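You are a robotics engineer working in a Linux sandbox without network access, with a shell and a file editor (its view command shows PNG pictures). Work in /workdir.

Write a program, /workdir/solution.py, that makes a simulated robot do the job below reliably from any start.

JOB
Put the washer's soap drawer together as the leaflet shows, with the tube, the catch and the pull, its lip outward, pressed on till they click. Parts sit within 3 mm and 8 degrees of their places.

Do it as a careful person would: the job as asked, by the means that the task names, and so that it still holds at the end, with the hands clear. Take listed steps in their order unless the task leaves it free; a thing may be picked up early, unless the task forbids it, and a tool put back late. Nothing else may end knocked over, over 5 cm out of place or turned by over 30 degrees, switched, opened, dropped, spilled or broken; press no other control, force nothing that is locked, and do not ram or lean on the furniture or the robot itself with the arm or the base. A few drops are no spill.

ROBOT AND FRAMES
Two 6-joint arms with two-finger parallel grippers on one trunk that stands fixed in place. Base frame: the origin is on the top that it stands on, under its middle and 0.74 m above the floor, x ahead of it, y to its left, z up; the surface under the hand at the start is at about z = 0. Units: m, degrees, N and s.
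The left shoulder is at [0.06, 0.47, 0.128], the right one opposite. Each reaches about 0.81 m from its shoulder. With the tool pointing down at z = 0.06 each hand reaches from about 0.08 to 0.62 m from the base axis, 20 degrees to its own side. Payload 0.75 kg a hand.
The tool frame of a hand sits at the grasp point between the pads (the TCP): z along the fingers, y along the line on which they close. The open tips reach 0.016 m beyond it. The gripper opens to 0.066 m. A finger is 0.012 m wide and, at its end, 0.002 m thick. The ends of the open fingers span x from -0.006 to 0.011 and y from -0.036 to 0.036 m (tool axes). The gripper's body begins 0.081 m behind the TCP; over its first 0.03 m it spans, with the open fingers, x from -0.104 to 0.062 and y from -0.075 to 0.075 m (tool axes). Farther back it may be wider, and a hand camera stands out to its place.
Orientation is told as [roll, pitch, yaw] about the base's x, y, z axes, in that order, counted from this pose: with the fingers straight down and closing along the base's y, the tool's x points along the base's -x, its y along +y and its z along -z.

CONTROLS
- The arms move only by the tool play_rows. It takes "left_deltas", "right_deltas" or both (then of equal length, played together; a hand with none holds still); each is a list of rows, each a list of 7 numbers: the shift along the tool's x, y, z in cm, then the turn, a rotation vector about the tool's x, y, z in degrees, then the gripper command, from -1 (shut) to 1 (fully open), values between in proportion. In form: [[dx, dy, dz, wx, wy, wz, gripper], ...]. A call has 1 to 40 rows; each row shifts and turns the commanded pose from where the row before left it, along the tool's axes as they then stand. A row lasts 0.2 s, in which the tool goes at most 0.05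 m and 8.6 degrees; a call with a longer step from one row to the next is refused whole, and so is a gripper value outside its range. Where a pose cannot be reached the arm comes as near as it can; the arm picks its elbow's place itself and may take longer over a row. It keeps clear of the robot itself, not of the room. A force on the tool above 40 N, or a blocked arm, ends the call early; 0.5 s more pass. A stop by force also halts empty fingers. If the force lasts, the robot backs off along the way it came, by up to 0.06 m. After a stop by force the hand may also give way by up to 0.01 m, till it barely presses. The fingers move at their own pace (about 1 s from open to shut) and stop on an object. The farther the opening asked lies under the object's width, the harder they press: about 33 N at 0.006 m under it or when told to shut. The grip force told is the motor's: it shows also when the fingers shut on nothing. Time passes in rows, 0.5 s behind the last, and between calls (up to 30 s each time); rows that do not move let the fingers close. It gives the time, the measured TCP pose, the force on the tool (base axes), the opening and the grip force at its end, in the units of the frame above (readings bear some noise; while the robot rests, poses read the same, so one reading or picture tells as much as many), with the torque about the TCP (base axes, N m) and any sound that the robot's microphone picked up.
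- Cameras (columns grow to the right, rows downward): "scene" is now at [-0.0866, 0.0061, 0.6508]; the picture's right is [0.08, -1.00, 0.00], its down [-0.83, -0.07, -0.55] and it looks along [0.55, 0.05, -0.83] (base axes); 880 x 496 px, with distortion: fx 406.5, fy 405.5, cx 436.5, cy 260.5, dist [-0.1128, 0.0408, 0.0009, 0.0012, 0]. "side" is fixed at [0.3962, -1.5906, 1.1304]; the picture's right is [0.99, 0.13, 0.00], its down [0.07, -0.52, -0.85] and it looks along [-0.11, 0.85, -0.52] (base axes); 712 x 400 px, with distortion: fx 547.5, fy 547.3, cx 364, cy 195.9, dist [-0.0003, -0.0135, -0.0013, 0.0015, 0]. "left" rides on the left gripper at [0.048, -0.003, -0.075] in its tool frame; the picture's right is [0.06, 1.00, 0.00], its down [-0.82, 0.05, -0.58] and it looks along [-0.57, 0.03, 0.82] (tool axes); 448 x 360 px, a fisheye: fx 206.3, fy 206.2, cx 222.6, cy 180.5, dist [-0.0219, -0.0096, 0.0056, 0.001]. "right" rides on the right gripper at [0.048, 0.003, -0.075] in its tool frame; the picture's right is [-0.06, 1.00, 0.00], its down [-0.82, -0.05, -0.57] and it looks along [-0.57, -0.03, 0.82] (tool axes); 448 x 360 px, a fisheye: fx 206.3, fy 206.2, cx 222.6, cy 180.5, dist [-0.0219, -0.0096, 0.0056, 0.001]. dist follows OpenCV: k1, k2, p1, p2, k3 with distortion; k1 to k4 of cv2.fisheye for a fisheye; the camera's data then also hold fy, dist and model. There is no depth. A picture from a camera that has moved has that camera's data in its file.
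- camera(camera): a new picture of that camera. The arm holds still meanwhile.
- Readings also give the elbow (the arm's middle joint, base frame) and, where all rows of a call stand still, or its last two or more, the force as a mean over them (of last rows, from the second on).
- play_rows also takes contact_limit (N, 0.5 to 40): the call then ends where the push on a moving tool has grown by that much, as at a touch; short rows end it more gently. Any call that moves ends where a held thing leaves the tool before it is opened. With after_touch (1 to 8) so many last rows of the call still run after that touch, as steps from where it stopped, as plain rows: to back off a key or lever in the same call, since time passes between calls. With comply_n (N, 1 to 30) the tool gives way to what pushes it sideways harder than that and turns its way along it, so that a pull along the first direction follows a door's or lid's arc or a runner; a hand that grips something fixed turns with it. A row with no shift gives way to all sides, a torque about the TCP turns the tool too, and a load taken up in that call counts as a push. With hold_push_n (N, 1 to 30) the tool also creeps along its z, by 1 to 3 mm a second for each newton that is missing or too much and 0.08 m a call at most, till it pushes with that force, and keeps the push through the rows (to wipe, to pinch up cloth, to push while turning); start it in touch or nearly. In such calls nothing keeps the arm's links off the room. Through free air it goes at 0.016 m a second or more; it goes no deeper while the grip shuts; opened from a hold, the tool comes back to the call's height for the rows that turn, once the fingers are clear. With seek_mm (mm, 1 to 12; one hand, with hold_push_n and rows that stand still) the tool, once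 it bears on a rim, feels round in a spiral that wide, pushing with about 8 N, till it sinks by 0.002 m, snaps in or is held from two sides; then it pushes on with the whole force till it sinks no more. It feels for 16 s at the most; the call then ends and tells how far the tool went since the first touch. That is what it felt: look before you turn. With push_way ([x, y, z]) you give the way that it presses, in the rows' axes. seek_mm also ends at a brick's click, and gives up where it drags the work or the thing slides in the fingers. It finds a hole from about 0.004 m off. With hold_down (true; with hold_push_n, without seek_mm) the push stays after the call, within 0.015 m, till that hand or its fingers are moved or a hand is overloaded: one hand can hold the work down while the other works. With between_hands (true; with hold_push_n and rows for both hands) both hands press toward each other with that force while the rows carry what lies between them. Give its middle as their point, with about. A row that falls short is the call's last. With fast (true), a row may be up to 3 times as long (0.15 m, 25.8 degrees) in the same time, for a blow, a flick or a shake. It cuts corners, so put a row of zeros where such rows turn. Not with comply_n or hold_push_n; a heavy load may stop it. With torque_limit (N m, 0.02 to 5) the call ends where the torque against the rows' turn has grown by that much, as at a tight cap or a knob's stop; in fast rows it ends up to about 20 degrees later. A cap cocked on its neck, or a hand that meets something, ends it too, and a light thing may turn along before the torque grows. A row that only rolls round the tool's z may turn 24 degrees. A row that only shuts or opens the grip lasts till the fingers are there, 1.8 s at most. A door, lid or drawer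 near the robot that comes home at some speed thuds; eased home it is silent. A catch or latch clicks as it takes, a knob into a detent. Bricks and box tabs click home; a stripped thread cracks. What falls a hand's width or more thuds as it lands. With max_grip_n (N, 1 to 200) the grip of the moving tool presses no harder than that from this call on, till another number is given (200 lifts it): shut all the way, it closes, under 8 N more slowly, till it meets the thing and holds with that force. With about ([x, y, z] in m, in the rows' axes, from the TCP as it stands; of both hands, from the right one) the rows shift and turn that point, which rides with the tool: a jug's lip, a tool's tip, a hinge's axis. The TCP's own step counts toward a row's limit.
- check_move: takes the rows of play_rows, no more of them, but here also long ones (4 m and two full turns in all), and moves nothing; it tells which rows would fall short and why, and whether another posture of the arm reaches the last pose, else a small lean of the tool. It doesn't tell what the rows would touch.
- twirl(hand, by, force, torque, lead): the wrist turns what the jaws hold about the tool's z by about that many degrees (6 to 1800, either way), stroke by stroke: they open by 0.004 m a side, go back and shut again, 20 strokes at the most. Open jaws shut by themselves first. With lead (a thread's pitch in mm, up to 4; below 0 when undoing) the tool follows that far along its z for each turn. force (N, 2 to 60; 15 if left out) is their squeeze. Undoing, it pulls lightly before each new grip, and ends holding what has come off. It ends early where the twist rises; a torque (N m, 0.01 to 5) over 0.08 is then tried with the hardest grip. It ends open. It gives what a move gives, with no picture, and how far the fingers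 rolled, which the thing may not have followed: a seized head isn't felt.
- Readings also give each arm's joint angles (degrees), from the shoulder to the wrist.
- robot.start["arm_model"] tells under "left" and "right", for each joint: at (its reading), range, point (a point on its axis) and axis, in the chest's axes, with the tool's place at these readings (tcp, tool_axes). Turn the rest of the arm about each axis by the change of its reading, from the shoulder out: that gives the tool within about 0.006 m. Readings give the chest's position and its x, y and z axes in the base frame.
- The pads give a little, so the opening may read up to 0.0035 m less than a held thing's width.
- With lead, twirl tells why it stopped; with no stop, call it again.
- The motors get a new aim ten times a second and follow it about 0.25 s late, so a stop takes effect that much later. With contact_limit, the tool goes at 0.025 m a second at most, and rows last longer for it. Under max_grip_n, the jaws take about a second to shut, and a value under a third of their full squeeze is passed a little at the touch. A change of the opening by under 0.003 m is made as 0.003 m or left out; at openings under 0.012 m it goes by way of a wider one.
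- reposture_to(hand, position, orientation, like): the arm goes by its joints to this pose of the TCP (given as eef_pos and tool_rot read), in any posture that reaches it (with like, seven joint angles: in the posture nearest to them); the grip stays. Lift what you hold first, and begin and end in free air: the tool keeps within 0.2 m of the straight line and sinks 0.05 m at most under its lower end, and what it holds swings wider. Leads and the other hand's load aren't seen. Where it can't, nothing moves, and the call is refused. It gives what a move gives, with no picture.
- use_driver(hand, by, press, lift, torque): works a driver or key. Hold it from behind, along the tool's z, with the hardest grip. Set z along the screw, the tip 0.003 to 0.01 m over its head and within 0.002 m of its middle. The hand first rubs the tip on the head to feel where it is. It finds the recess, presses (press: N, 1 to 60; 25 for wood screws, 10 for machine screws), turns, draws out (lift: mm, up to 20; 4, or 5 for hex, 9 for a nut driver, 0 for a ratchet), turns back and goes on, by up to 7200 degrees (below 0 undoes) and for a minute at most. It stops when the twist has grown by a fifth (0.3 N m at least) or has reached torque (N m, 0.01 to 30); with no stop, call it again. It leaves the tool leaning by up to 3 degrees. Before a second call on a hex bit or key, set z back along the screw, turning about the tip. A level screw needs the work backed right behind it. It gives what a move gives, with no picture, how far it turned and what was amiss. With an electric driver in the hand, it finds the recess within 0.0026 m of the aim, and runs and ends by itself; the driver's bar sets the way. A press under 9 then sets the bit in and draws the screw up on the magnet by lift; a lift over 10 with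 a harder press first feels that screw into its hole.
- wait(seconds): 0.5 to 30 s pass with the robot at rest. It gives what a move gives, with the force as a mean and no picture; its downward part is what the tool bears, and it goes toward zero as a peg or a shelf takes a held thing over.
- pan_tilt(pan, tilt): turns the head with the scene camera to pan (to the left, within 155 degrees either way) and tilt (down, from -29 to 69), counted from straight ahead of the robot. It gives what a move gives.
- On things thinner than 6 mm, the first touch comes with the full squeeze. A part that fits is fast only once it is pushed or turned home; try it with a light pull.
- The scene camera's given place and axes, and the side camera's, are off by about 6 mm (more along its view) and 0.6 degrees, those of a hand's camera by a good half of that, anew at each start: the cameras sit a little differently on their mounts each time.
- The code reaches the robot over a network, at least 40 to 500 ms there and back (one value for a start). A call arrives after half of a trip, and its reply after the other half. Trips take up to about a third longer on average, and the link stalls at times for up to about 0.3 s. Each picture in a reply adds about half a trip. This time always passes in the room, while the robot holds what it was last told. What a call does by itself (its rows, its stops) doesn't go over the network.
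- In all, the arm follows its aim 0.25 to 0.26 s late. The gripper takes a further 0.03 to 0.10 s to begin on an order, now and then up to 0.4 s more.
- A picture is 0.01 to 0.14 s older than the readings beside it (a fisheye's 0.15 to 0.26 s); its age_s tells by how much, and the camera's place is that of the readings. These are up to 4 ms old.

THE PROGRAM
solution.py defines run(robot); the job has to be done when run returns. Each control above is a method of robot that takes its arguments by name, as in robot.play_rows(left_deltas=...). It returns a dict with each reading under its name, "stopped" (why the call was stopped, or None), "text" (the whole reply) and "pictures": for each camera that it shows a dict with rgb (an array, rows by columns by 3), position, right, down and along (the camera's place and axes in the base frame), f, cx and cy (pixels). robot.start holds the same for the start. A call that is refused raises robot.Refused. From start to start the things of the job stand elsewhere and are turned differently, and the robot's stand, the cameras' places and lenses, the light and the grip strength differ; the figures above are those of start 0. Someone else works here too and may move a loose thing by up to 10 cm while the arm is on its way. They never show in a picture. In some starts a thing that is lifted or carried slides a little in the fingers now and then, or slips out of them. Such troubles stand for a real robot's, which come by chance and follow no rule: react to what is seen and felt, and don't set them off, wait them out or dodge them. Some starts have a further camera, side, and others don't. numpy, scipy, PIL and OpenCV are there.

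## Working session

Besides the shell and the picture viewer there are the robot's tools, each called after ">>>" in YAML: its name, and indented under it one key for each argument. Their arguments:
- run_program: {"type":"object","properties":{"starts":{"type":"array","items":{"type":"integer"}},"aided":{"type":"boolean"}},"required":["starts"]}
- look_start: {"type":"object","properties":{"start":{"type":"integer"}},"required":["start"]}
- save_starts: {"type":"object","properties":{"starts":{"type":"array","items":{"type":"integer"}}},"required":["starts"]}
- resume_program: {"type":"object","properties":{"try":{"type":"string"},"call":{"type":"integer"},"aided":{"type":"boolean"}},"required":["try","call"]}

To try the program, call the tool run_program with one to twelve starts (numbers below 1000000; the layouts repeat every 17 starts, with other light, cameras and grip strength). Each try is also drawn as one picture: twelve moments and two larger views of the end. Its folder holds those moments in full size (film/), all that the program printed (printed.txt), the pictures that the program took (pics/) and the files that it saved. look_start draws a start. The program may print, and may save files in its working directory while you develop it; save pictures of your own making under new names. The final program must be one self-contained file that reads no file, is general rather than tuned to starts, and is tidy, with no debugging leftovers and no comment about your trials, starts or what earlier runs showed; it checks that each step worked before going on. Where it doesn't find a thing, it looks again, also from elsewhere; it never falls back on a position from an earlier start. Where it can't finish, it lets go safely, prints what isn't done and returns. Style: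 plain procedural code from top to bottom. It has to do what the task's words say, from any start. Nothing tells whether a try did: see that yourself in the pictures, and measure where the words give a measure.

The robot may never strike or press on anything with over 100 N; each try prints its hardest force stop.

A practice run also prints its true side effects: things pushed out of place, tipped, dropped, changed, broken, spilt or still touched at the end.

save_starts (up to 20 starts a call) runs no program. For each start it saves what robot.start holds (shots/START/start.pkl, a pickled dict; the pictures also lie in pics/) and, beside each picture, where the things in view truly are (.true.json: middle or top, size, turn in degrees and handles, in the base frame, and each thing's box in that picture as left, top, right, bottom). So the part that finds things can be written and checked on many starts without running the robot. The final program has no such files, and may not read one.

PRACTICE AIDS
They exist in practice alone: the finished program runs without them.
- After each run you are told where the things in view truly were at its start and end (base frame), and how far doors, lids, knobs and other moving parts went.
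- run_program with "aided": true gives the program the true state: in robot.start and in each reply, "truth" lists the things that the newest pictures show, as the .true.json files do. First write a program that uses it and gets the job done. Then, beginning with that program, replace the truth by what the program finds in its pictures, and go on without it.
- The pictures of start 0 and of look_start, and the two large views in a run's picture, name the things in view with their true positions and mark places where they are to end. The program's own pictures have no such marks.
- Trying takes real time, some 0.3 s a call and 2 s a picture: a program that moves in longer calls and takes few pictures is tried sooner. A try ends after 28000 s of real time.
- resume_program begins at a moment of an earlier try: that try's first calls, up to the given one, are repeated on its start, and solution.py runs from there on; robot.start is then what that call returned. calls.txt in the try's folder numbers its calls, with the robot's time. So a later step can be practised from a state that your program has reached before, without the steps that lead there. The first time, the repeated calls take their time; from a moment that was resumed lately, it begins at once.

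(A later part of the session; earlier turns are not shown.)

View /workdir/pics/m.png

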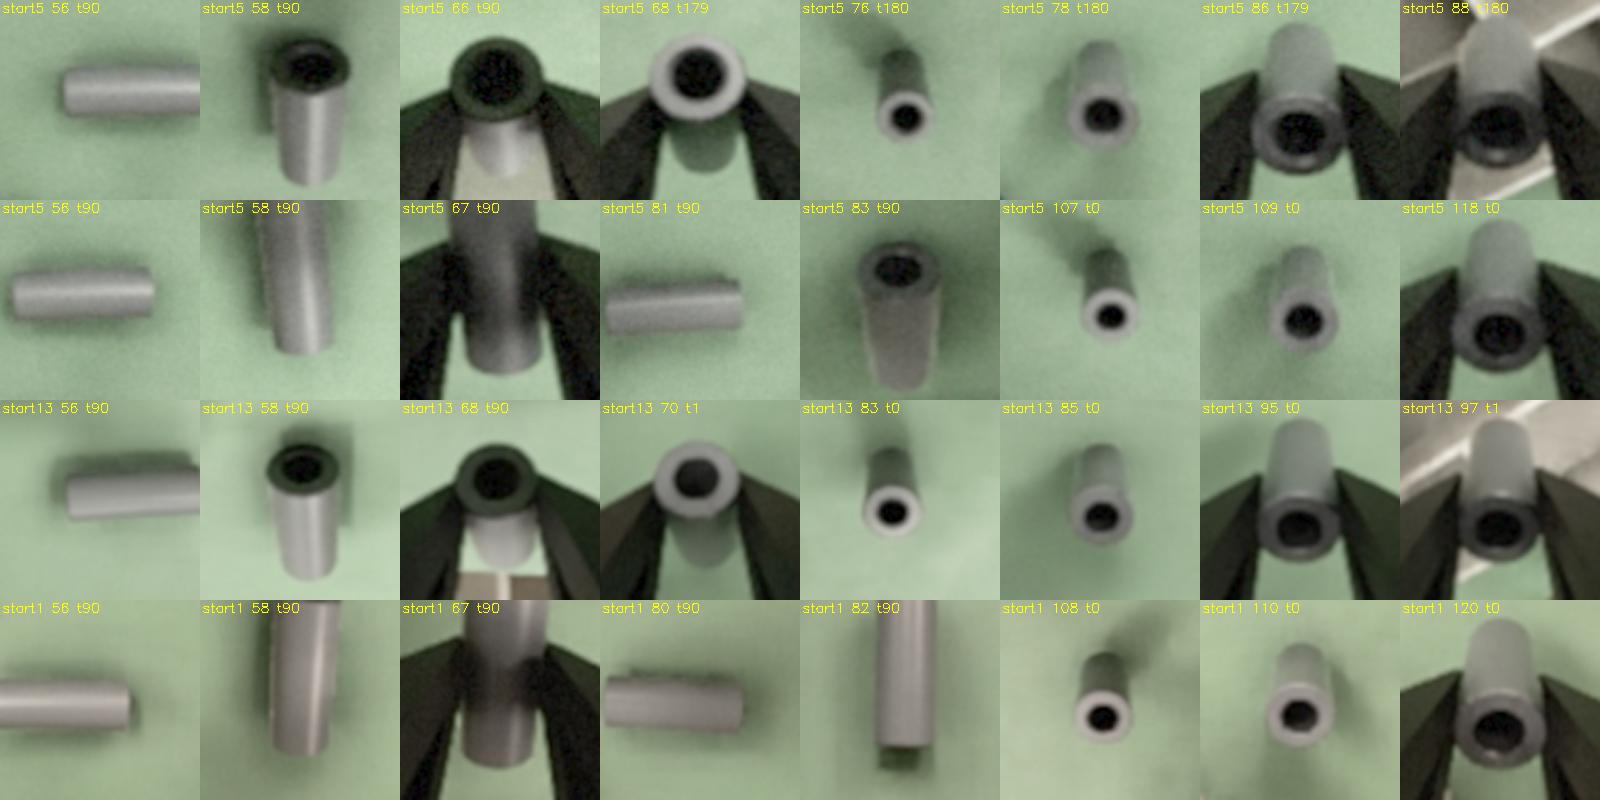

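```bash
cd /workdir; wc -l src/*.py; cat build.sh; cat src/a_geometry.py src/b_shapes.py src/c_vision.py
```

```text
   88 src/a_geometry.py
  111 src/b_shapes.py
  236 src/c_vision.py
  263 src/d_motion.py
  155 src/e_finding.py
  113 src/f_calibration.py
  282 src/g_handling.py
   41 src/y_task.py
   53 src/z_debug.py
 1342 total
#!/bin/bash
# build.sh [final]
cd /workdir
if [ "$1" = final ]; then cat src/[a-y]_*.py | grep -v '#DBG' > solution.py; else cat src/[a-z]_*.py > solution.py; fi
python -c "import ast;ast.parse(open('solution.py').read())" && wc -l solution.py
"""Assembles the washer's soap drawer in the order of its leaflet.

The head camera finds the parts, the hand cameras measure them by fitting their shapes to the
pictures, and every part is looked at again once it is in its place.
Lengths are in metres, except in the shape tables (millimetres). Poses are 4 x 4 matrices.
"""
from types import SimpleNamespace

import cv2
import numpy as np
from scipy.optimize import least_squares
from scipy.spatial import ConvexHull
from scipy.spatial.transform import Rotation

MM = 0.001
DEG = np.pi / 180
HANDS = ('left', 'right')
UP = np.array([0.0, 0.0, 1.0])


# ---------------------------------------------------------------- poses

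def shift(x=0.0, y=0.0, z=0.0):
    pose = np.eye(4)
    pose[:3, 3] = x, y, z
    return pose


def twist(change):
    """The pose with this shift (first three numbers) and rotation vector (last three)."""
    pose = shift(*change[:3])
    pose[:3, :3] = cv2.Rodrigues(np.array(change[3:], float))[0]
    return pose


def untwist(pose):
    return np.r_[pose[:3, 3], Rotation.from_matrix(pose[:3, :3]).as_rotvec()]


def turn(axis, degrees):
    change = np.zeros(6)
    change[3 + 'xyz'.index(axis)] = degrees * DEG
    return twist(change)


def inv(pose):
    back = np.eye(4)
    back[:3, :3] = pose[:3, :3].T
    back[:3, 3] = -pose[:3, :3].T @ pose[:3, 3]
    return back


def apply(pose, points):
    return np.asarray(points) @ pose[:3, :3].T + pose[:3, 3]


def place_of(pose):
    return shift(*pose[:3, 3])


def rotation_of(pose):
    return inv(place_of(pose)) @ pose


def spun(pose, degrees):
    """The pose turned about the vertical through its own origin."""
    return place_of(pose) @ turn('z', degrees) @ rotation_of(pose)


def heading(pose):
    return np.arctan2(pose[1, 0], pose[0, 0]) / DEG


def between(start, end, share):
    spin = untwist(inv(start) @ end)[3:] * share
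    return shift(*((end - start)[:3, 3] * share)) @ start @ twist([0, 0, 0, *spin])


def gap(a, b):
    """Distance and angle (degrees) between two poses."""
    change = untwist(inv(a) @ b)
    return np.linalg.norm(change[:3]), np.linalg.norm(change[3:]) / DEG


def unit(vectors):
    return vectors / (np.linalg.norm(vectors, axis=-1, keepdims=True) + 1e-12)


# ---------------------------------------------------------------- shapes

def box(x0, x1, y0, y1, z0, z1):
    return np.array([[x, y, z] for x in (x0, x1) for y in (y0, y1) for z in (z0, z1)]) * MM


def slab(half_x, half_y, z0, z1):
    return box(-half_x, half_x, -half_y, half_y, z0, z1)


def post(x, y, radius, z0, z1, sides=24):
    angles = np.arange(sides) * 2 * np.pi / sides
    return np.array([[x + radius * np.cos(a), y + radius * np.sin(a), z] for z in (z0, z1) for a in angles]) * MM


def walls(half_x, half_y, height):
    x, y = half_x - 3, half_y - 3
    return [box(-half_x, -x, -half_y, half_y, 0, height), box(x, half_x, -half_y, half_y, 0, height),
            box(-x, x, -half_y, -y, 0, height), box(-x, x, y, half_y, 0, height), slab(x, y, 0, 3)]


def mirrored(solids, axis):
    flip = np.where(np.arange(3) == 'xyz'.index(axis), -1, 1)
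    return solids + [solid * flip for solid in solids]


def distance_to(shape, points):
    """How far each point is outside the shape; a lower bound near corners, negative inside."""
    return np.min([(points @ faces[:, :3].T + faces[:, 3]).max(1) for faces in shape.faces], 0)


def make_shape(solids, step=1.5):
    """A union of convex solids, with points along its edges and the two faces that meet at each."""
    shape = SimpleNamespace(solids=solids, faces=[], wires=[], step=step * MM)
    rows = []
    for corners in solids:
        hull = ConvexHull(corners)
        faces = hull.equations
        shape.faces.append(faces[np.unique(faces.round(5) + 0.0, axis=0, return_index=True)[1]])
        wire = [corners]
        for i, neighbours in enumerate(hull.neighbors):
            for k, j in enumerate(neighbours):
                if j > i and faces[i, :3] @ faces[j, :3] < 0.9995:
                    a, b = corners[np.delete(hull.simplices[i], k)]
                    count = max(1, round(np.linalg.norm(b - a) / shape.step))
                    points = a + np.outer((np.arange(count) + 0.5) / count, b - a)
                    wire.append(points)
                    rows += [[p, (b - a) / count, faces[i, :3], faces[j, :3]] for p in points]
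        shape.wires.append(np.vstack(wire))
    point, along, one, other = np.array(rows).transpose(1, 0, 2)
    cosine = (one * other).sum(1, keepdims=True)
    off_one, off_other = unit(other - cosine * one), unit(one - cosine * other)
    probes = (one - off_one, other - off_other, one + other, 2 * off_one - one / 5, 2 * off_other - other / 5)
    real = np.all([distance_to(shape, point + 0.2 * MM * probe) > 0 for probe in probes], 0)
    shape.point, shape.along = point[real], along[real]
    shape.normal = np.stack([one, other], 1)[real]
    shape.inward = -np.stack([off_one, off_other], 1)[real]
    shape.corners = np.vstack(solids)
    shape.middle = (shape.corners.min(0) + shape.corners.max(0)) / 2
    return shape


def blocks_sight(shape, eye, points, depth=1.0):
    """Whether the shape cuts the rays from the eye through the points, up to depth times their length."""
    blocked = np.zeros(len(points), bool)
    for faces in shape.faces:
        slope = (points - eye) @ faces[:, :3].T
        share = -(faces[:, :3] @ eye + faces[:, 3]) / np.where(np.abs(slope) < 1e-12, 1e-12, slope)
        enter = np.where(slope < 0, share, 0).max(1).clip(0)
        blocked |= enter < np.where(slope >= 0, share, depth).min(1).clip(None, depth)
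    return blocked


# The body's y points to its rear; the front's and the pull's y point away from their show side.
BODY = (walls(78.1, 80, 44)
        + mirrored([box(22.7, 25.7, -77, 77, 0, 44), box(48.3, 52.1, -84.5, -80, 0, 40),
                    box(42.2, 58.2, -87, -84.5, 0, 40)], 'x')
        + [box(-22.7, 22.7, -13.6, -11.6, 0, 42), box(25.7, 75.1, 25.6, 27.6, 0, 27),
           box(-13, 13, 80, 96.3, 0, 34), box(-4.4, 4.4, 85.5, 91.5, 34, 44)])
DIVIDER = [slab(23.5, 1.7, 0, 42), slab(14.9, 5.7, 42, 55.5)]
SHAPES = dict(
    body=make_shape(BODY, 3),
    tube=make_shape([post(0, 0, 7.5, 0, 39.7)]),
    cap=make_shape([post(0, 0, 12.4, 0, 43.6, 32)]),
    cover=make_shape([slab(21.5, 30.5, 0, 4.2), slab(5.7, 16.7, 4.2, 23)]),
    gate=make_shape(DIVIDER),
    divider=make_shape(DIVIDER),
    cup=make_shape(walls(23.5, 23.5, 53.7), 2),
    catch=make_shape([slab(12.9, 7.3, 0, 19.7)]),
    front=make_shape([slab(84.2, 6.9, 0, 56)] + mirrored([post(28, 0, 2.5, 56, 63, 12)], 'x'), 3),
    pull=make_shape([box(-42, 42, -6.7, 6.7, 0, 8), box(-42, 42, -12.6, 6.7, 8, 13.5)], 2),
    holder=make_shape([slab(32, 45, 0, 5)] + mirrored([box(-32, 32, 19, 24.5, 5, 22),
                                                       box(-32, 32, 29.5, 35, 5, 22)], 'y'), 3),
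    leaflet=make_shape([np.vstack([box(-210, 210, 0, 6, 0, 1), box(-210, 210, 134, 190, 264, 265),
                                   box(-210, 210, 189, 190, 0, 1)])], 10),
)
COLOURS = dict(body='plain', tube='plain', cap='blue', cover='blue', gate='teal', divider='plain', cup='yellow',
               catch='red', front='plain', pull='black', holder='wood', leaflet='any')

# One finger in the tool's frame, shut; its tip is at z = 16 and its middle at x = FINGER_X.
FINGER_X = 3.0
FINGER = [np.array([[FINGER_X + side * x, y, z] for side in (-1, 1) for x, y, z in
                    ((4.83, 0.18, 16), (4.83, 2.0, 16), (28.8, 6.76, -53), (19.2, 31.1, -53))]) * MM,
          box(14, 31, 7, 33, -62, -46), box(-30, 22, 3, 45, -85, -53)]
FINGERS = {side: make_shape([solid * [1, side, 1] for solid in FINGER], 3) for side in (-1, 1)}
PALM = make_shape([box(-30, 30, -75, 75, -112, -81), box(-104, -30, -25, 25, -140, -81),
                   box(30, 64, -16, 16, -112, -66), box(-45, 45, -35, 35, -230, -112)], 10)
STAND = make_shape([post(0, 0, 50, 0, 110, 12), np.vstack([post(0, 0, 30, 110, 111, 12), post(-90, 0, 30, 449, 450, 12)])]
                   + mirrored([post(60, 470, 105, 0, 25, 12), post(60, 470, 65, 25, 170, 12), box(-95, 60, 420, 520, 0, 70)], 'y'), 15)


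# ---------------------------------------------------------------- pictures

# Log red/green and log blue/green ratios, counted from those of a colourless thing.
MAT_TINT = np.array([-0.20, -0.20])
TINTS = dict(blue=(-0.65, 0.6), teal=(-1.15, -0.07), yellow=(0.22, -1.27), red=(1.4, -0.1), wood=(0.36, -0.36))


def picture_pose(picture):
    pose = shift(*picture['position'])
    pose[:3, :3] = Rotation.from_matrix(np.c_[picture['right'], picture['down'], picture['along']]).as_matrix()
    return pose


def make_view(picture, pose):
    """A picture with its camera's pose, its colours measured against the mat, and a mask of usable pixels."""
    rgb = picture['rgb'].astype(np.float32)
    logs = np.log(cv2.GaussianBlur(rgb, (0, 0), 0.9) + 10)
    tint = logs[..., [0, 2]] - logs[..., 1:2]
    greenish = ((tint < -0.09) & (tint > -0.5)).all(2)
    mat = np.median(tint[greenish], 0) if greenish.sum() > 1500 else np.array([-0.19, -0.29])
    rows, columns = np.indices(rgb.shape[:2])
    free = np.zeros(rgb.shape[:2], np.uint8)
    free[4:-4, 4:-4] = 1
    if picture['model'] == 'fisheye':
        free[np.hypot(columns - picture['cx'], rows - picture['cy']) > 212] = 0
    return SimpleNamespace(lens=picture, pose=pose, free=free, rgb=cv2.GaussianBlur(rgb, (0, 0), 0.6),
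                           tint=(tint - mat + MAT_TINT).astype(np.float32), maps={})


def colour_map(view, colour):
    """How surely each pixel has this colour, from 0 to 1; 'any' is whatever isn't mat."""
    if colour not in view.maps:
        if colour == 'any':
            sure = np.linalg.norm(view.tint - MAT_TINT, axis=2) / 0.14 - 0.5
        elif colour == 'plain':
            sure = 1.5 - np.linalg.norm(view.tint, axis=2) / 0.14
        elif colour == 'black':
            mat, light = 1.001 - colour_map(view, 'any'), view.rgb.mean(2)
            shade = light * cv2.blur(mat, (61, 61)) / cv2.blur(mat * light, (61, 61)).clip(1e-3)
            sure = np.maximum(colour_map(view, 'plain'), 3 - 5 * shade)
        else:
            a, b = unit(np.array(TINTS[colour]))
            sure = (view.tint @ [a, b] - 1.6 * np.abs(view.tint @ [-b, a])) / (0.3 * np.hypot(*TINTS[colour]))
        view.maps[colour] = sure.clip(0, 1).astype(np.float32)
    return view.maps[colour]


def project(view, points):
    x, y, z = np.moveaxis(apply(inv(view.pose), points), -1, 0)
    lens, k = view.lens, view.lens['dist']
    if lens['model'] == 'fisheye':
        radius = np.hypot(x, y) + 1e-12
        angle = np.arctan2(radius, z)
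        gain = angle * np.polyval([k[3], k[2], k[1], k[0], 1], angle ** 2) / radius
        u, v = x * gain, y * gain
    else:
        x, y = x / z.clip(MM), y / z.clip(MM)
        square = x * x + y * y
        gain = np.polyval([k[4], k[1], k[0], 1], square)
        u = x * gain + 2 * k[2] * x * y + k[3] * (square + 2 * x * x)
        v = y * gain + 2 * k[3] * x * y + k[2] * (square + 2 * y * y)
    return np.stack([lens['f'] * u + lens['cx'], lens['fy'] * v + lens['cy']], -1)


def sample(image, pixels, smooth=cv2.INTER_LINEAR):
    flat = pixels.reshape(-1, 2).astype(np.float32)
    table = np.resize(flat, (len(flat) // 1000 + 1, 1000, 2))
    values = cv2.remap(image, table, None, smooth).reshape(table.size // 2, -1)
    return values[:len(flat)].reshape(pixels.shape[:-1] + image.shape[2:])


def silhouette(view, shape, pose, margin=0):
    mask = np.zeros_like(view.free)
    for wire in shape.wires:
        pixels = project(view, apply(pose, wire)).clip(-3000, 3000).round().astype(np.int32)
        cv2.fillConvexPoly(mask, cv2.convexHull(pixels), 1)
    return cv2.dilate(mask, cv2.getStructuringElement(cv2.MORPH_ELLIPSE, (2 * margin + 1,) * 2))


def without(view, things, margin=3):
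    """The same view with these (shape, pose) pairs masked out."""
    free = view.free.copy()
    for shape, pose in things:
        free[silhouette(view, shape, pose, margin) > 0] = 0
    return SimpleNamespace(**{**vars(view), 'free': free})


def seen_edges(view, shape, pose, kind, screens=()):
    """Visible edge points with their picture normals, which point off the face that shows.

    kind is 'outline' (against the background), 'rim' (of high top faces) or 'all'.
    """
    eye = (inv(pose) @ view.pose)[:3, 3]
    slant = (unit(eye - shape.point)[:, None] * shape.normal).sum(2)
    facing = slant > 0
    contour = facing[:, 0] != facing[:, 1]
    crease = (slant > 0.1).all(1) & ((shape.normal[:, 0] * shape.normal[:, 1]).sum(1) < 0.8)
    face = np.where(contour, facing[:, 1], shape.normal[:, 1, 2] > shape.normal[:, 0, 2]).astype(int)
    index = np.arange(len(face))
    keep = contour if kind == 'outline' else contour | crease
    if kind == 'rim':
        keep = keep & (shape.normal[index, face, 2] > 0.9) & (shape.point[:, 2] > 39 * MM)
    index = index[keep]
    inward = shape.inward[index, face[index]]
    if kind == 'outline':
        hidden = blocks_sight(shape, eye, shape.point[index] + 0.7 * MM * unit(shape.normal[index].sum(1)), 9.0)
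    else:
        hidden = blocks_sight(shape, eye, shape.point[index] + 0.2 * MM * shape.normal[index].sum(1))
    points = apply(pose, shape.point[index])
    for screen, screen_pose in screens:
        hidden |= blocks_sight(screen, (inv(screen_pose) @ view.pose)[:3, 3], apply(inv(screen_pose), points), 0.99)
    index, inward, points = index[~hidden], inward[~hidden], points[~hidden]
    pixels = project(view, points)
    along = project(view, points + shape.along[index] @ pose[:3, :3].T) - pixels
    normal = unit(along[:, ::-1] * [-1, 1])
    normal *= -np.sign(((project(view, points + 0.1 * MM * inward @ pose[:3, :3].T) - pixels) * normal).sum(1))[:, None]
    return SimpleNamespace(point=points, pixel=pixels, normal=normal, length=np.linalg.norm(along, axis=1),
                           contour=contour[index], free=sample(view.free, pixels, cv2.INTER_NEAREST) > 0)


def edge_offsets(image, edges, reach, sign=0):
    """Offset and strength of the best edge within reach pixels; sign 1 wants a brighter inside, -1 a darker."""
    steps = np.arange(-reach - 1, reach + 1.01, 0.5)
    line = edges.pixel[:, None] + steps[:, None] * edges.normal[:, None]
    aside = (edges.normal[:, ::-1] * [-1.2, 1.2])[:, None]
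    profile = np.atleast_3d(sum(sample(image, line + k * aside, cv2.INTER_CUBIC) for k in (-1, 0, 1)) / 3)
    drop = profile[:, :-2] - profile[:, 2:]
    slope = np.where(sign * drop.sum(2) < 0, 0, np.linalg.norm(drop, axis=2))
    before, here, after, steps = slope[:, :-2], slope[:, 1:-1], slope[:, 2:], steps[2:-2]
    peaks = np.where((here >= before) & (here > after), here * np.exp(-(steps / reach) ** 2), 0)
    best = np.arange(len(peaks)), peaks.argmax(1)
    bend = np.minimum(before[best] - 2 * here[best] + after[best], -1e-6)
    offset = steps[best[1]] + (0.25 * (before[best] - after[best]) / bend).clip(-0.5, 0.5)
    return offset, np.where(peaks[best] > 0, here[best], 0)


def pixel_rates(view, points):
    """Pixels per metre of each point's motion along the three axes."""
    pixels = project(view, points)
    return np.stack([project(view, points + 1e-5 * axis) - pixels for axis in np.eye(3)], 1) * 1e5


def solve_change(rates, offsets, weights, reach, doubt, so_far):
    """A robust least-squares step, held back by the doubt about each of its six numbers."""
    change, prior = np.zeros(6), 1 / np.square(doubt)
    for _ in range(5):
        trust = weights / (1 + ((offsets - rates @ change) / max(reach / 3, 0.5)) ** 2) ** 2
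        change = np.linalg.solve((rates.T * trust) @ rates + np.diag(prior), (rates.T * trust) @ offsets - prior * so_far)
    return change


def evidence(view, name):
    """Which edges of a thing to go by, in what image, and whether their inside has to be the brighter."""
    return ('rim', view.rgb[..., [0, 2]].mean(2), 1) if name == 'body' else ('all', view.rgb, 0)


def fit_shape(views, name, pose, doubt, reaches, anchor=None, screens=(), coarse=0):
    """Moves the shape onto its edges in the views; the first `coarse` rounds go by its colour alone.

    doubt is in mm and degrees along the anchor's axes. Returns the pose and the share of edges found.
    """
    shape = SHAPES[name]
    anchor = shift(*apply(pose, shape.middle)) if anchor is None else anchor
    doubt = np.array(doubt) * np.repeat([MM, DEG], 3)
    total, start, found = np.zeros(6), pose, 0.0
    for number, reach in enumerate(reaches):
        rows = []
        for view in views:
            by_colour = 'outline', colour_map(view, COLOURS[name]) * 60, 1
            kind, image, sign = by_colour if number < coarse else evidence(view, name)
            edges = seen_edges(view, shape, pose, kind, screens)
            if edges.free.sum() < 8:
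                continue
            offset, strength = edge_offsets(image, edges, reach, sign)
            rate = (pixel_rates(view, edges.point) * edges.normal[:, None]).sum(2) @ anchor[:3, :3]
            length = edges.length * edges.free * np.where(edges.contour | (kind == 'rim'), 1, 0.4)
            rows.append(np.c_[rate, np.cross(apply(inv(anchor), edges.point), rate), offset, strength, length])
        if not rows:
            return pose, 0.0
        rows = np.vstack(rows)
        rates, (offset, strength, length) = rows[:, :6], rows[:, 6:].T
        change = solve_change(rates, offset, 0.6 * length * (strength / 14).clip(0, 1) ** 2, reach, doubt, total)
        total += change
        pose = anchor @ twist(total) @ inv(anchor) @ start
        found = np.average((np.abs(offset - rates @ change) < 1.2) & (strength > 4), weights=length + 1e-9)
    return pose, found


def moved_edges(view, edges, moves, count):
    """About `count` of the edge points under each shift, with their normals and their shares of the whole."""
    some = slice(None, None, max(1, len(edges.point) // count))
    pixels = edges.pixel[some] + np.einsum('ma,nak->mnk', moves, pixel_rates(view, edges.point[some]))
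    weight = edges.length[some] * sample(view.free, pixels, cv2.INTER_NEAREST)
    return pixels, edges.normal[some], weight / (0.7 * weight.sum(1, keepdims=True) + 0.3 * edges.length[some].sum())


def outline_match(view, name, pose, moves, screens=()):
    """For each shift of the pose, how well the outline parts the thing's colour from its surroundings."""
    edges = seen_edges(view, SHAPES[name], pose, 'outline', screens)
    if len(edges.point) < 6:
        return np.zeros(len(moves))
    pixels, normal, share = moved_edges(view, edges, moves, 60)
    step = normal * np.clip(np.sqrt(edges.length.sum()) / 6, 1.5, 4)
    own = colour_map(view, COLOURS[name])
    contrast = (sample(own, pixels - step) - 0.75 * sample(own, pixels + step)
                - 0.25 * sample(colour_map(view, 'any'), pixels + step))
    return (contrast * share).sum(1)


def edge_match(view, name, pose, moves, screens=()):
    """For each shift of the pose, how much of the thing's edges lies on steps in the picture."""
    kind, image, sign = evidence(view, name)
    edges = seen_edges(view, SHAPES[name], pose, kind, screens)
    if len(edges.point) < 6:
        return np.zeros(len(moves))
    pixels, normal, share = moved_edges(view, edges, moves, 160)
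    drop = sample(image, pixels - 1.3 * normal) - sample(image, pixels + 1.3 * normal)
    return (np.tanh((drop if sign else np.linalg.norm(drop, axis=2)) / 35) * share).sum(1)


def grid(span, step):
    """Level shifts of up to span either way."""
    ticks = np.arange(-round(span / step), round(span / step) + 1) * step
    return np.array([[x, y, 0] for x in ticks for y in ticks])


def search(view, name, poses, moves, screens=(), match=outline_match):
    """The best match among the poses under any of the shifts, as (score, pose)."""
    best = (-1.0, poses[0])
    for pose in poses:
        scores = match(view, name, pose, moves, screens)
        if scores.max() > best[0]:
            best = (scores.max(), shift(*moves[scores.argmax()]) @ pose)
    return best
```

```bash
cd /workdir; cat src/d_motion.py
```

```text
# ---------------------------------------------------------------- arms

# Joints: waist, shoulder, elbow, forearm roll, wrist pitch, wrist roll.
UPPER_ARM, FOREARM, WRIST = 0.3059, 0.3, 0.1997
LIMITS = np.array([[-170, -85, 14, -165, 12, -168], [170, 78, 158, 165, 120, 168]]) * DEG
FRICTION = np.array([0.2, 0.52, 0.45, 0.15, 0.1, 0.2]) * DEG
FULL_OPENING = 0.066
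DOWN = turn('y', 180)
TOOL_AXES = np.array([[0, 0, 1, 0], [0, 1, 0, 0], [-1, 0, 0, 0], [0, 0, 0, 1.0]])

# robot: the controls; arms: what is known of each arm; places: where each thing is; fitted: parts put in.
job = SimpleNamespace(robot=None, arms={}, places={}, fitted=[])


class Setback(Exception):
    """A step didn't work, and has to be begun again from a new look."""


def tool_from_joints(arm, joints):
    waist, shoulder, elbow, roll, pitch, spin = joints / DEG
    return (shift(*arm.shoulder) @ turn('z', waist) @ turn('y', shoulder - 90) @ shift(UPPER_ARM) @ turn('y', elbow)
            @ shift(FOREARM) @ turn('x', roll) @ turn('y', pitch) @ turn('x', spin) @ shift(WRIST) @ TOOL_AXES)


def joints_from_tool(arm, pose):
    """The elbow-up joint angles for a pose; beyond its reach the arm is given as straight."""
    x, y, z = pose[:3, 3] - WRIST * pose[:3, 2] - arm.shoulder
    elbow = np.arccos(np.clip((x * x + y * y + z * z - UPPER_ARM ** 2 - FOREARM ** 2) / (2 * UPPER_ARM * FOREARM), -1, 1))
    waist = np.arctan2(y, x)
    shoulder = np.arctan2(np.hypot(x, y), z) - np.arctan2(FOREARM * np.sin(elbow), UPPER_ARM + FOREARM * np.cos(elbow))
    hand = (turn('z', waist / DEG) @ turn('y', (shoulder + elbow) / DEG - 90)).T @ rotation_of(pose) @ TOOL_AXES.T
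    return np.array([waist, shoulder, elbow, np.arctan2(hand[1, 0], -hand[2, 0]),
                     np.arccos(hand[0, 0].clip(-1, 1)), np.arctan2(hand[0, 1], hand[0, 2])])


def true_tool(arm, joints=None):
    """Where the tool really is at these joint readings, by default the present ones."""
    return arm.base @ tool_from_joints(arm, (arm.joints if joints is None else joints) + arm.offsets) @ arm.flange


def joints_for(arm, pose):
    return joints_from_tool(arm, inv(arm.base) @ pose @ inv(arm.flange)) - arm.offsets


def joint_margin(arm, pose):
    """Degrees left to the nearest joint limit; negative where the pose is out of reach."""
    joints = joints_for(arm, pose)
    return min((joints - LIMITS[0]).min(), (LIMITS[1] - joints).min()) / DEG


def take_readings(reply):
    for arm in job.arms.values():
        angles = Rotation.from_euler('xyz', reply[arm.name + '_tool_rot'], degrees=True).as_rotvec()
        arm.reading = twist([*reply[arm.name + '_eef_pos'], *angles]) @ DOWN
        arm.joints = joints_from_tool(arm, arm.reading)
        arm.width = reply[arm.name + '_gripper_width']
        arm.force = np.array(reply[arm.name + '_ft_force'])


def wake_up(robot):
    job.robot, job.places, job.fitted = robot, {}, []
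    for name, side in zip(HANDS, (1, -1)):
        job.arms[name] = SimpleNamespace(
            name=name, side=side, shoulder=np.array([0.06, 0.47 * side, 0.128]), grip=1.0, load=None, hold=None,
            base=np.eye(4), flange=np.eye(4), offsets=np.zeros(6), sag=np.zeros(6))
    take_readings(robot.start)
    for arm in job.arms.values():
        arm.command = arm.reading
        arm.mount = inv(arm.reading) @ picture_pose(robot.start['pictures'][arm.name])


def play(arm, commands, **options):
    """Sends joint commands, a row for each, and keeps track of the commanded pose."""
    rows = []
    for joints in commands:
        start, end = arm.command, tool_from_joints(arm, joints)
        distance, angle = gap(start, end)
        count = int(max(distance / 0.047, angle / 8.2)) + 1
        for step in range(count):
            pose = between(start, end, (step + 1) / count)
            change = untwist(inv(arm.command) @ pose)
            rows.append([*(change[:3] * 100).tolist(), *(change[3:] / DEG).tolist(), float(arm.grip)])
            arm.command = pose
    for first in range(0, len(rows), 40):
        reply = job.robot.play_rows(**{arm.name + '_deltas': rows[first:first + 40]}, **options)
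        take_readings(reply)
        if reply['stopped']:
            arm.command = arm.reading
            raise Setback(reply['stopped'])
    return reply


def commanded(arm):
    return joints_from_tool(arm, arm.command)


def follow(arm, path, rest=0):
    """Takes the joints along a path, leading each by its friction so that they all start together."""
    path = np.array(path)
    way = np.clip(np.diff(np.vstack([arm.joints, path]), axis=0) / (0.03 * DEG), -1, 1)
    commands = list(path + arm.sag + FRICTION * way)
    return play(arm, commands + commands[-1:] * rest)


def eased(count):
    return (1 - np.cos(np.pi * np.arange(1, count + 1) / count)) / 4 + np.arange(1, count + 1) / (2 * count)


def straight(arm, pose, step=8 * MM, rest=0):
    start = true_tool(arm)
    distance, angle = gap(start, pose)
    count = int(max(distance / step, angle / 3)) + 1
    return follow(arm, [joints_for(arm, between(start, pose, share)) for share in eased(count)], rest)


def wrist_rates(arm):
    """How the wrist shifts with waist, shoulder and elbow, a column for each."""
    wrists = [apply(tool_from_joints(arm, arm.joints + change), [0, 0, -WRIST]) for change in 1e-4 * np.eye(7, 6, -1)[:4]]
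    return (wrists[1:] - wrists[0]).T * 1e4


def nudge(arm, move, rows=1, **options):
    """Shifts the commanded pose without turning it, which keeps the joints' friction as it is."""
    start = arm.command
    return play(arm, [joints_from_tool(arm, shift(*move * (row + 1) / rows) @ start) for row in range(rows)], **options)


def miss_of(arm, pose, tip):
    return apply(pose, tip) - apply(true_tool(arm), tip)


def creep(arm, pose, tip, drop):
    """A small step down that steers the tool's point `tip` toward the pose without turning a joint back."""
    rates = wrist_rates(arm)
    turns = np.linalg.solve(rates, [*miss_of(arm, pose, tip)[:2] * 0.65, -drop])
    turns[0] -= 0.025 * DEG
    turns[1:] = turns[1:].clip(0) * drop / abs(rates[2, 1:] @ turns[1:].clip(0))
    nudge(arm, rates @ turns, 2)


def run_up(arm, pose, height):
    """Comes to this height over the pose with waist, shoulder and elbow all turning forward."""
    back = np.array([1.2 * MM, height / 2, height / 2]) / np.linalg.norm(wrist_rates(arm), axis=0)
    goal = joints_for(arm, pose) - [*back, 0, -back[1:].sum(), back[0]]
    swing = np.array([0.6, 0.7, 0.8, 0, -1.5, 0.6]) * DEG
    follow(arm, [goal - swing * share for share in (1.1, 1, 0.8, 0.6, 0.4, 0.2, 0)], 1)
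    error = goal - arm.joints
    arm.sag += error - 0.4 * error.clip(-0.4 * DEG, 0.4 * DEG)
    note('run up', error / DEG)  #DBG


def settle(arm, pose, tolerance, tries=4, tip=(0, 0, 0.016)):
    """Comes down on a pose from above, again and again till the tool's point `tip` is within tolerance."""
    for _ in range(tries):
        run_up(arm, pose, 9 * MM)
        trace = [miss_of(arm, pose, tip)]  #DBG
        for _ in range(8):
            miss = miss_of(arm, pose, tip)
            if miss[2] > -1.2 * MM or np.hypot(*miss[:2]) > 2.5 * MM - 0.3 * miss[2]:
                break
            creep(arm, pose, tip, np.clip(-miss[2] / 2, 1.5 * MM, 3 * MM))
            trace.append(miss_of(arm, pose, tip))  #DBG
        note('settle', *[(turn('z', -arm.joints[0] / DEG)[:3, :3] @ t / MM).round(1) for t in trace])  #DBG
        if np.hypot(*miss[:2]) < tolerance:
            break


def lower(arm, pose, tip, step, patience=5 * MM):
    """Goes on down to the pose, unless the tool lags by `patience`; gives the height that is left."""
    left, lag = -miss_of(arm, pose, tip)[2], 0.0
    while left > 0.5 * MM and lag < patience:
        drop = np.clip(left, 2 * MM, step)
        creep(arm, pose, tip, drop)
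        before, left = left, -miss_of(arm, pose, tip)[2]
        lag = max(0.0, lag + drop - (before - left))
        note('lower', miss_of(arm, pose, tip) / MM, lag / MM, arm.force)  #DBG
    return left


def set_opening(arm, opening):
    arm.grip = np.clip(2 * opening / FULL_OPENING - 1, -1, 1)
    return play(arm, [commanded(arm)])


def fingers_at(pose, opening):
    return [(FINGERS[side], pose @ shift(y=side * opening / 2)) for side in (-1, 1)]


def load_of(arm, pose):
    return [(SHAPES[arm.load], pose @ arm.hold)] if arm.load else []


def obstacles(*but):
    return [(STAND, np.eye(4))] + [(SHAPES[name], pose) for name, pose in job.places.items() if name not in but]


def clearance(moving, fixed, enough=30 * MM):
    """The least distance between two lists of (shape, pose) pairs, up to `enough`."""
    least = enough
    for shape, pose in moving:
        corners = apply(pose, shape.corners)
        for other, other_pose in fixed:
            others = apply(other_pose, other.corners)
            if np.maximum(corners.min(0) - others.max(0), others.min(0) - corners.max(0)).max() < least:
                seen_from_other = inv(other_pose) @ pose
                least = min(least, distance_to(other, apply(seen_from_other, shape.point)).min(),
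                            distance_to(shape, apply(inv(seen_from_other), other.point)).min())
    return least


def hand_at(pose, opening):
    return fingers_at(pose, opening) + [(PALM, pose)]


def lowest(things):
    return min(apply(pose, shape.corners)[:, 2].min() for shape, pose in things)


def room_for(arm, pose):
    """The room that the hand and its load have at a pose."""
    moving = hand_at(pose, arm.width) + load_of(arm, pose)
    return min(lowest(moving), clearance(moving, obstacles(arm.load)))


def raised(arm, joints, height, radius):
    """Joints with the wrist at least this high and at most this far out, and the hand turned as before."""
    pose = tool_from_joints(arm, joints)
    out = pose[:3, 3] - WRIST * pose[:3, 2] - arm.shoulder
    rise = max(0.0, height - pose[2, 3])
    radius = min(radius, np.sqrt(max(0.585 ** 2 - (out[2] + rise) ** 2, 0.04)))
    pull_in = min(0.0, radius / np.hypot(*out[:2]) - 1)
    return np.clip(joints_from_tool(arm, shift(*(out[:2] * pull_in), rise) @ pose), *LIMITS)


def travel(arm, pose, rest=0):
    """Goes to a pose by the lowest way that keeps clear of everything."""
    goal = joints_for(arm, pose)
    wanted = min(20 * MM, room_for(arm, true_tool(arm)) - 2 * MM, room_for(arm, pose) - 2 * MM)
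    best = None
    for height, radius in ((0, 1), (0.1, 1), (0.14, 1), (0.18, 1), (0.18, 0.42), (0.24, 0.33)):
        stops = [arm.joints, raised(arm, arm.joints, height, radius), raised(arm, goal, height, radius), goal]
        path = []
        for start, end in zip(stops, stops[1:]):
            distance, angle = gap(tool_from_joints(arm, start), tool_from_joints(arm, end))
            count = int(np.ceil(max(distance / 0.028, angle / 6, np.abs(end - start).max() / (6 * DEG)) - 0.02))
            path += [start + (end - start) * share for share in eased(count)] if count else []
        path.append(goal)
        room = min(room_for(arm, true_tool(arm, joints)) for joints in path)
        if best is None or room > best[0] + MM:
            best = (room, path)
        if room >= wanted:
            break
    note('travel', arm.name, pose[:3, 3] / MM, 'room', best[0] / MM, wanted / MM, height, len(best[1]))  #DBG
    follow(arm, best[1], rest)
    arm.sag += 0.5 * (goal - arm.joints)


def park(arm):
    pose = shift(0.2, 0.44 * arm.side, 0.24) @ DOWN
    if gap(true_tool(arm), pose)[0] > 0.03:
        travel(arm, pose)
```

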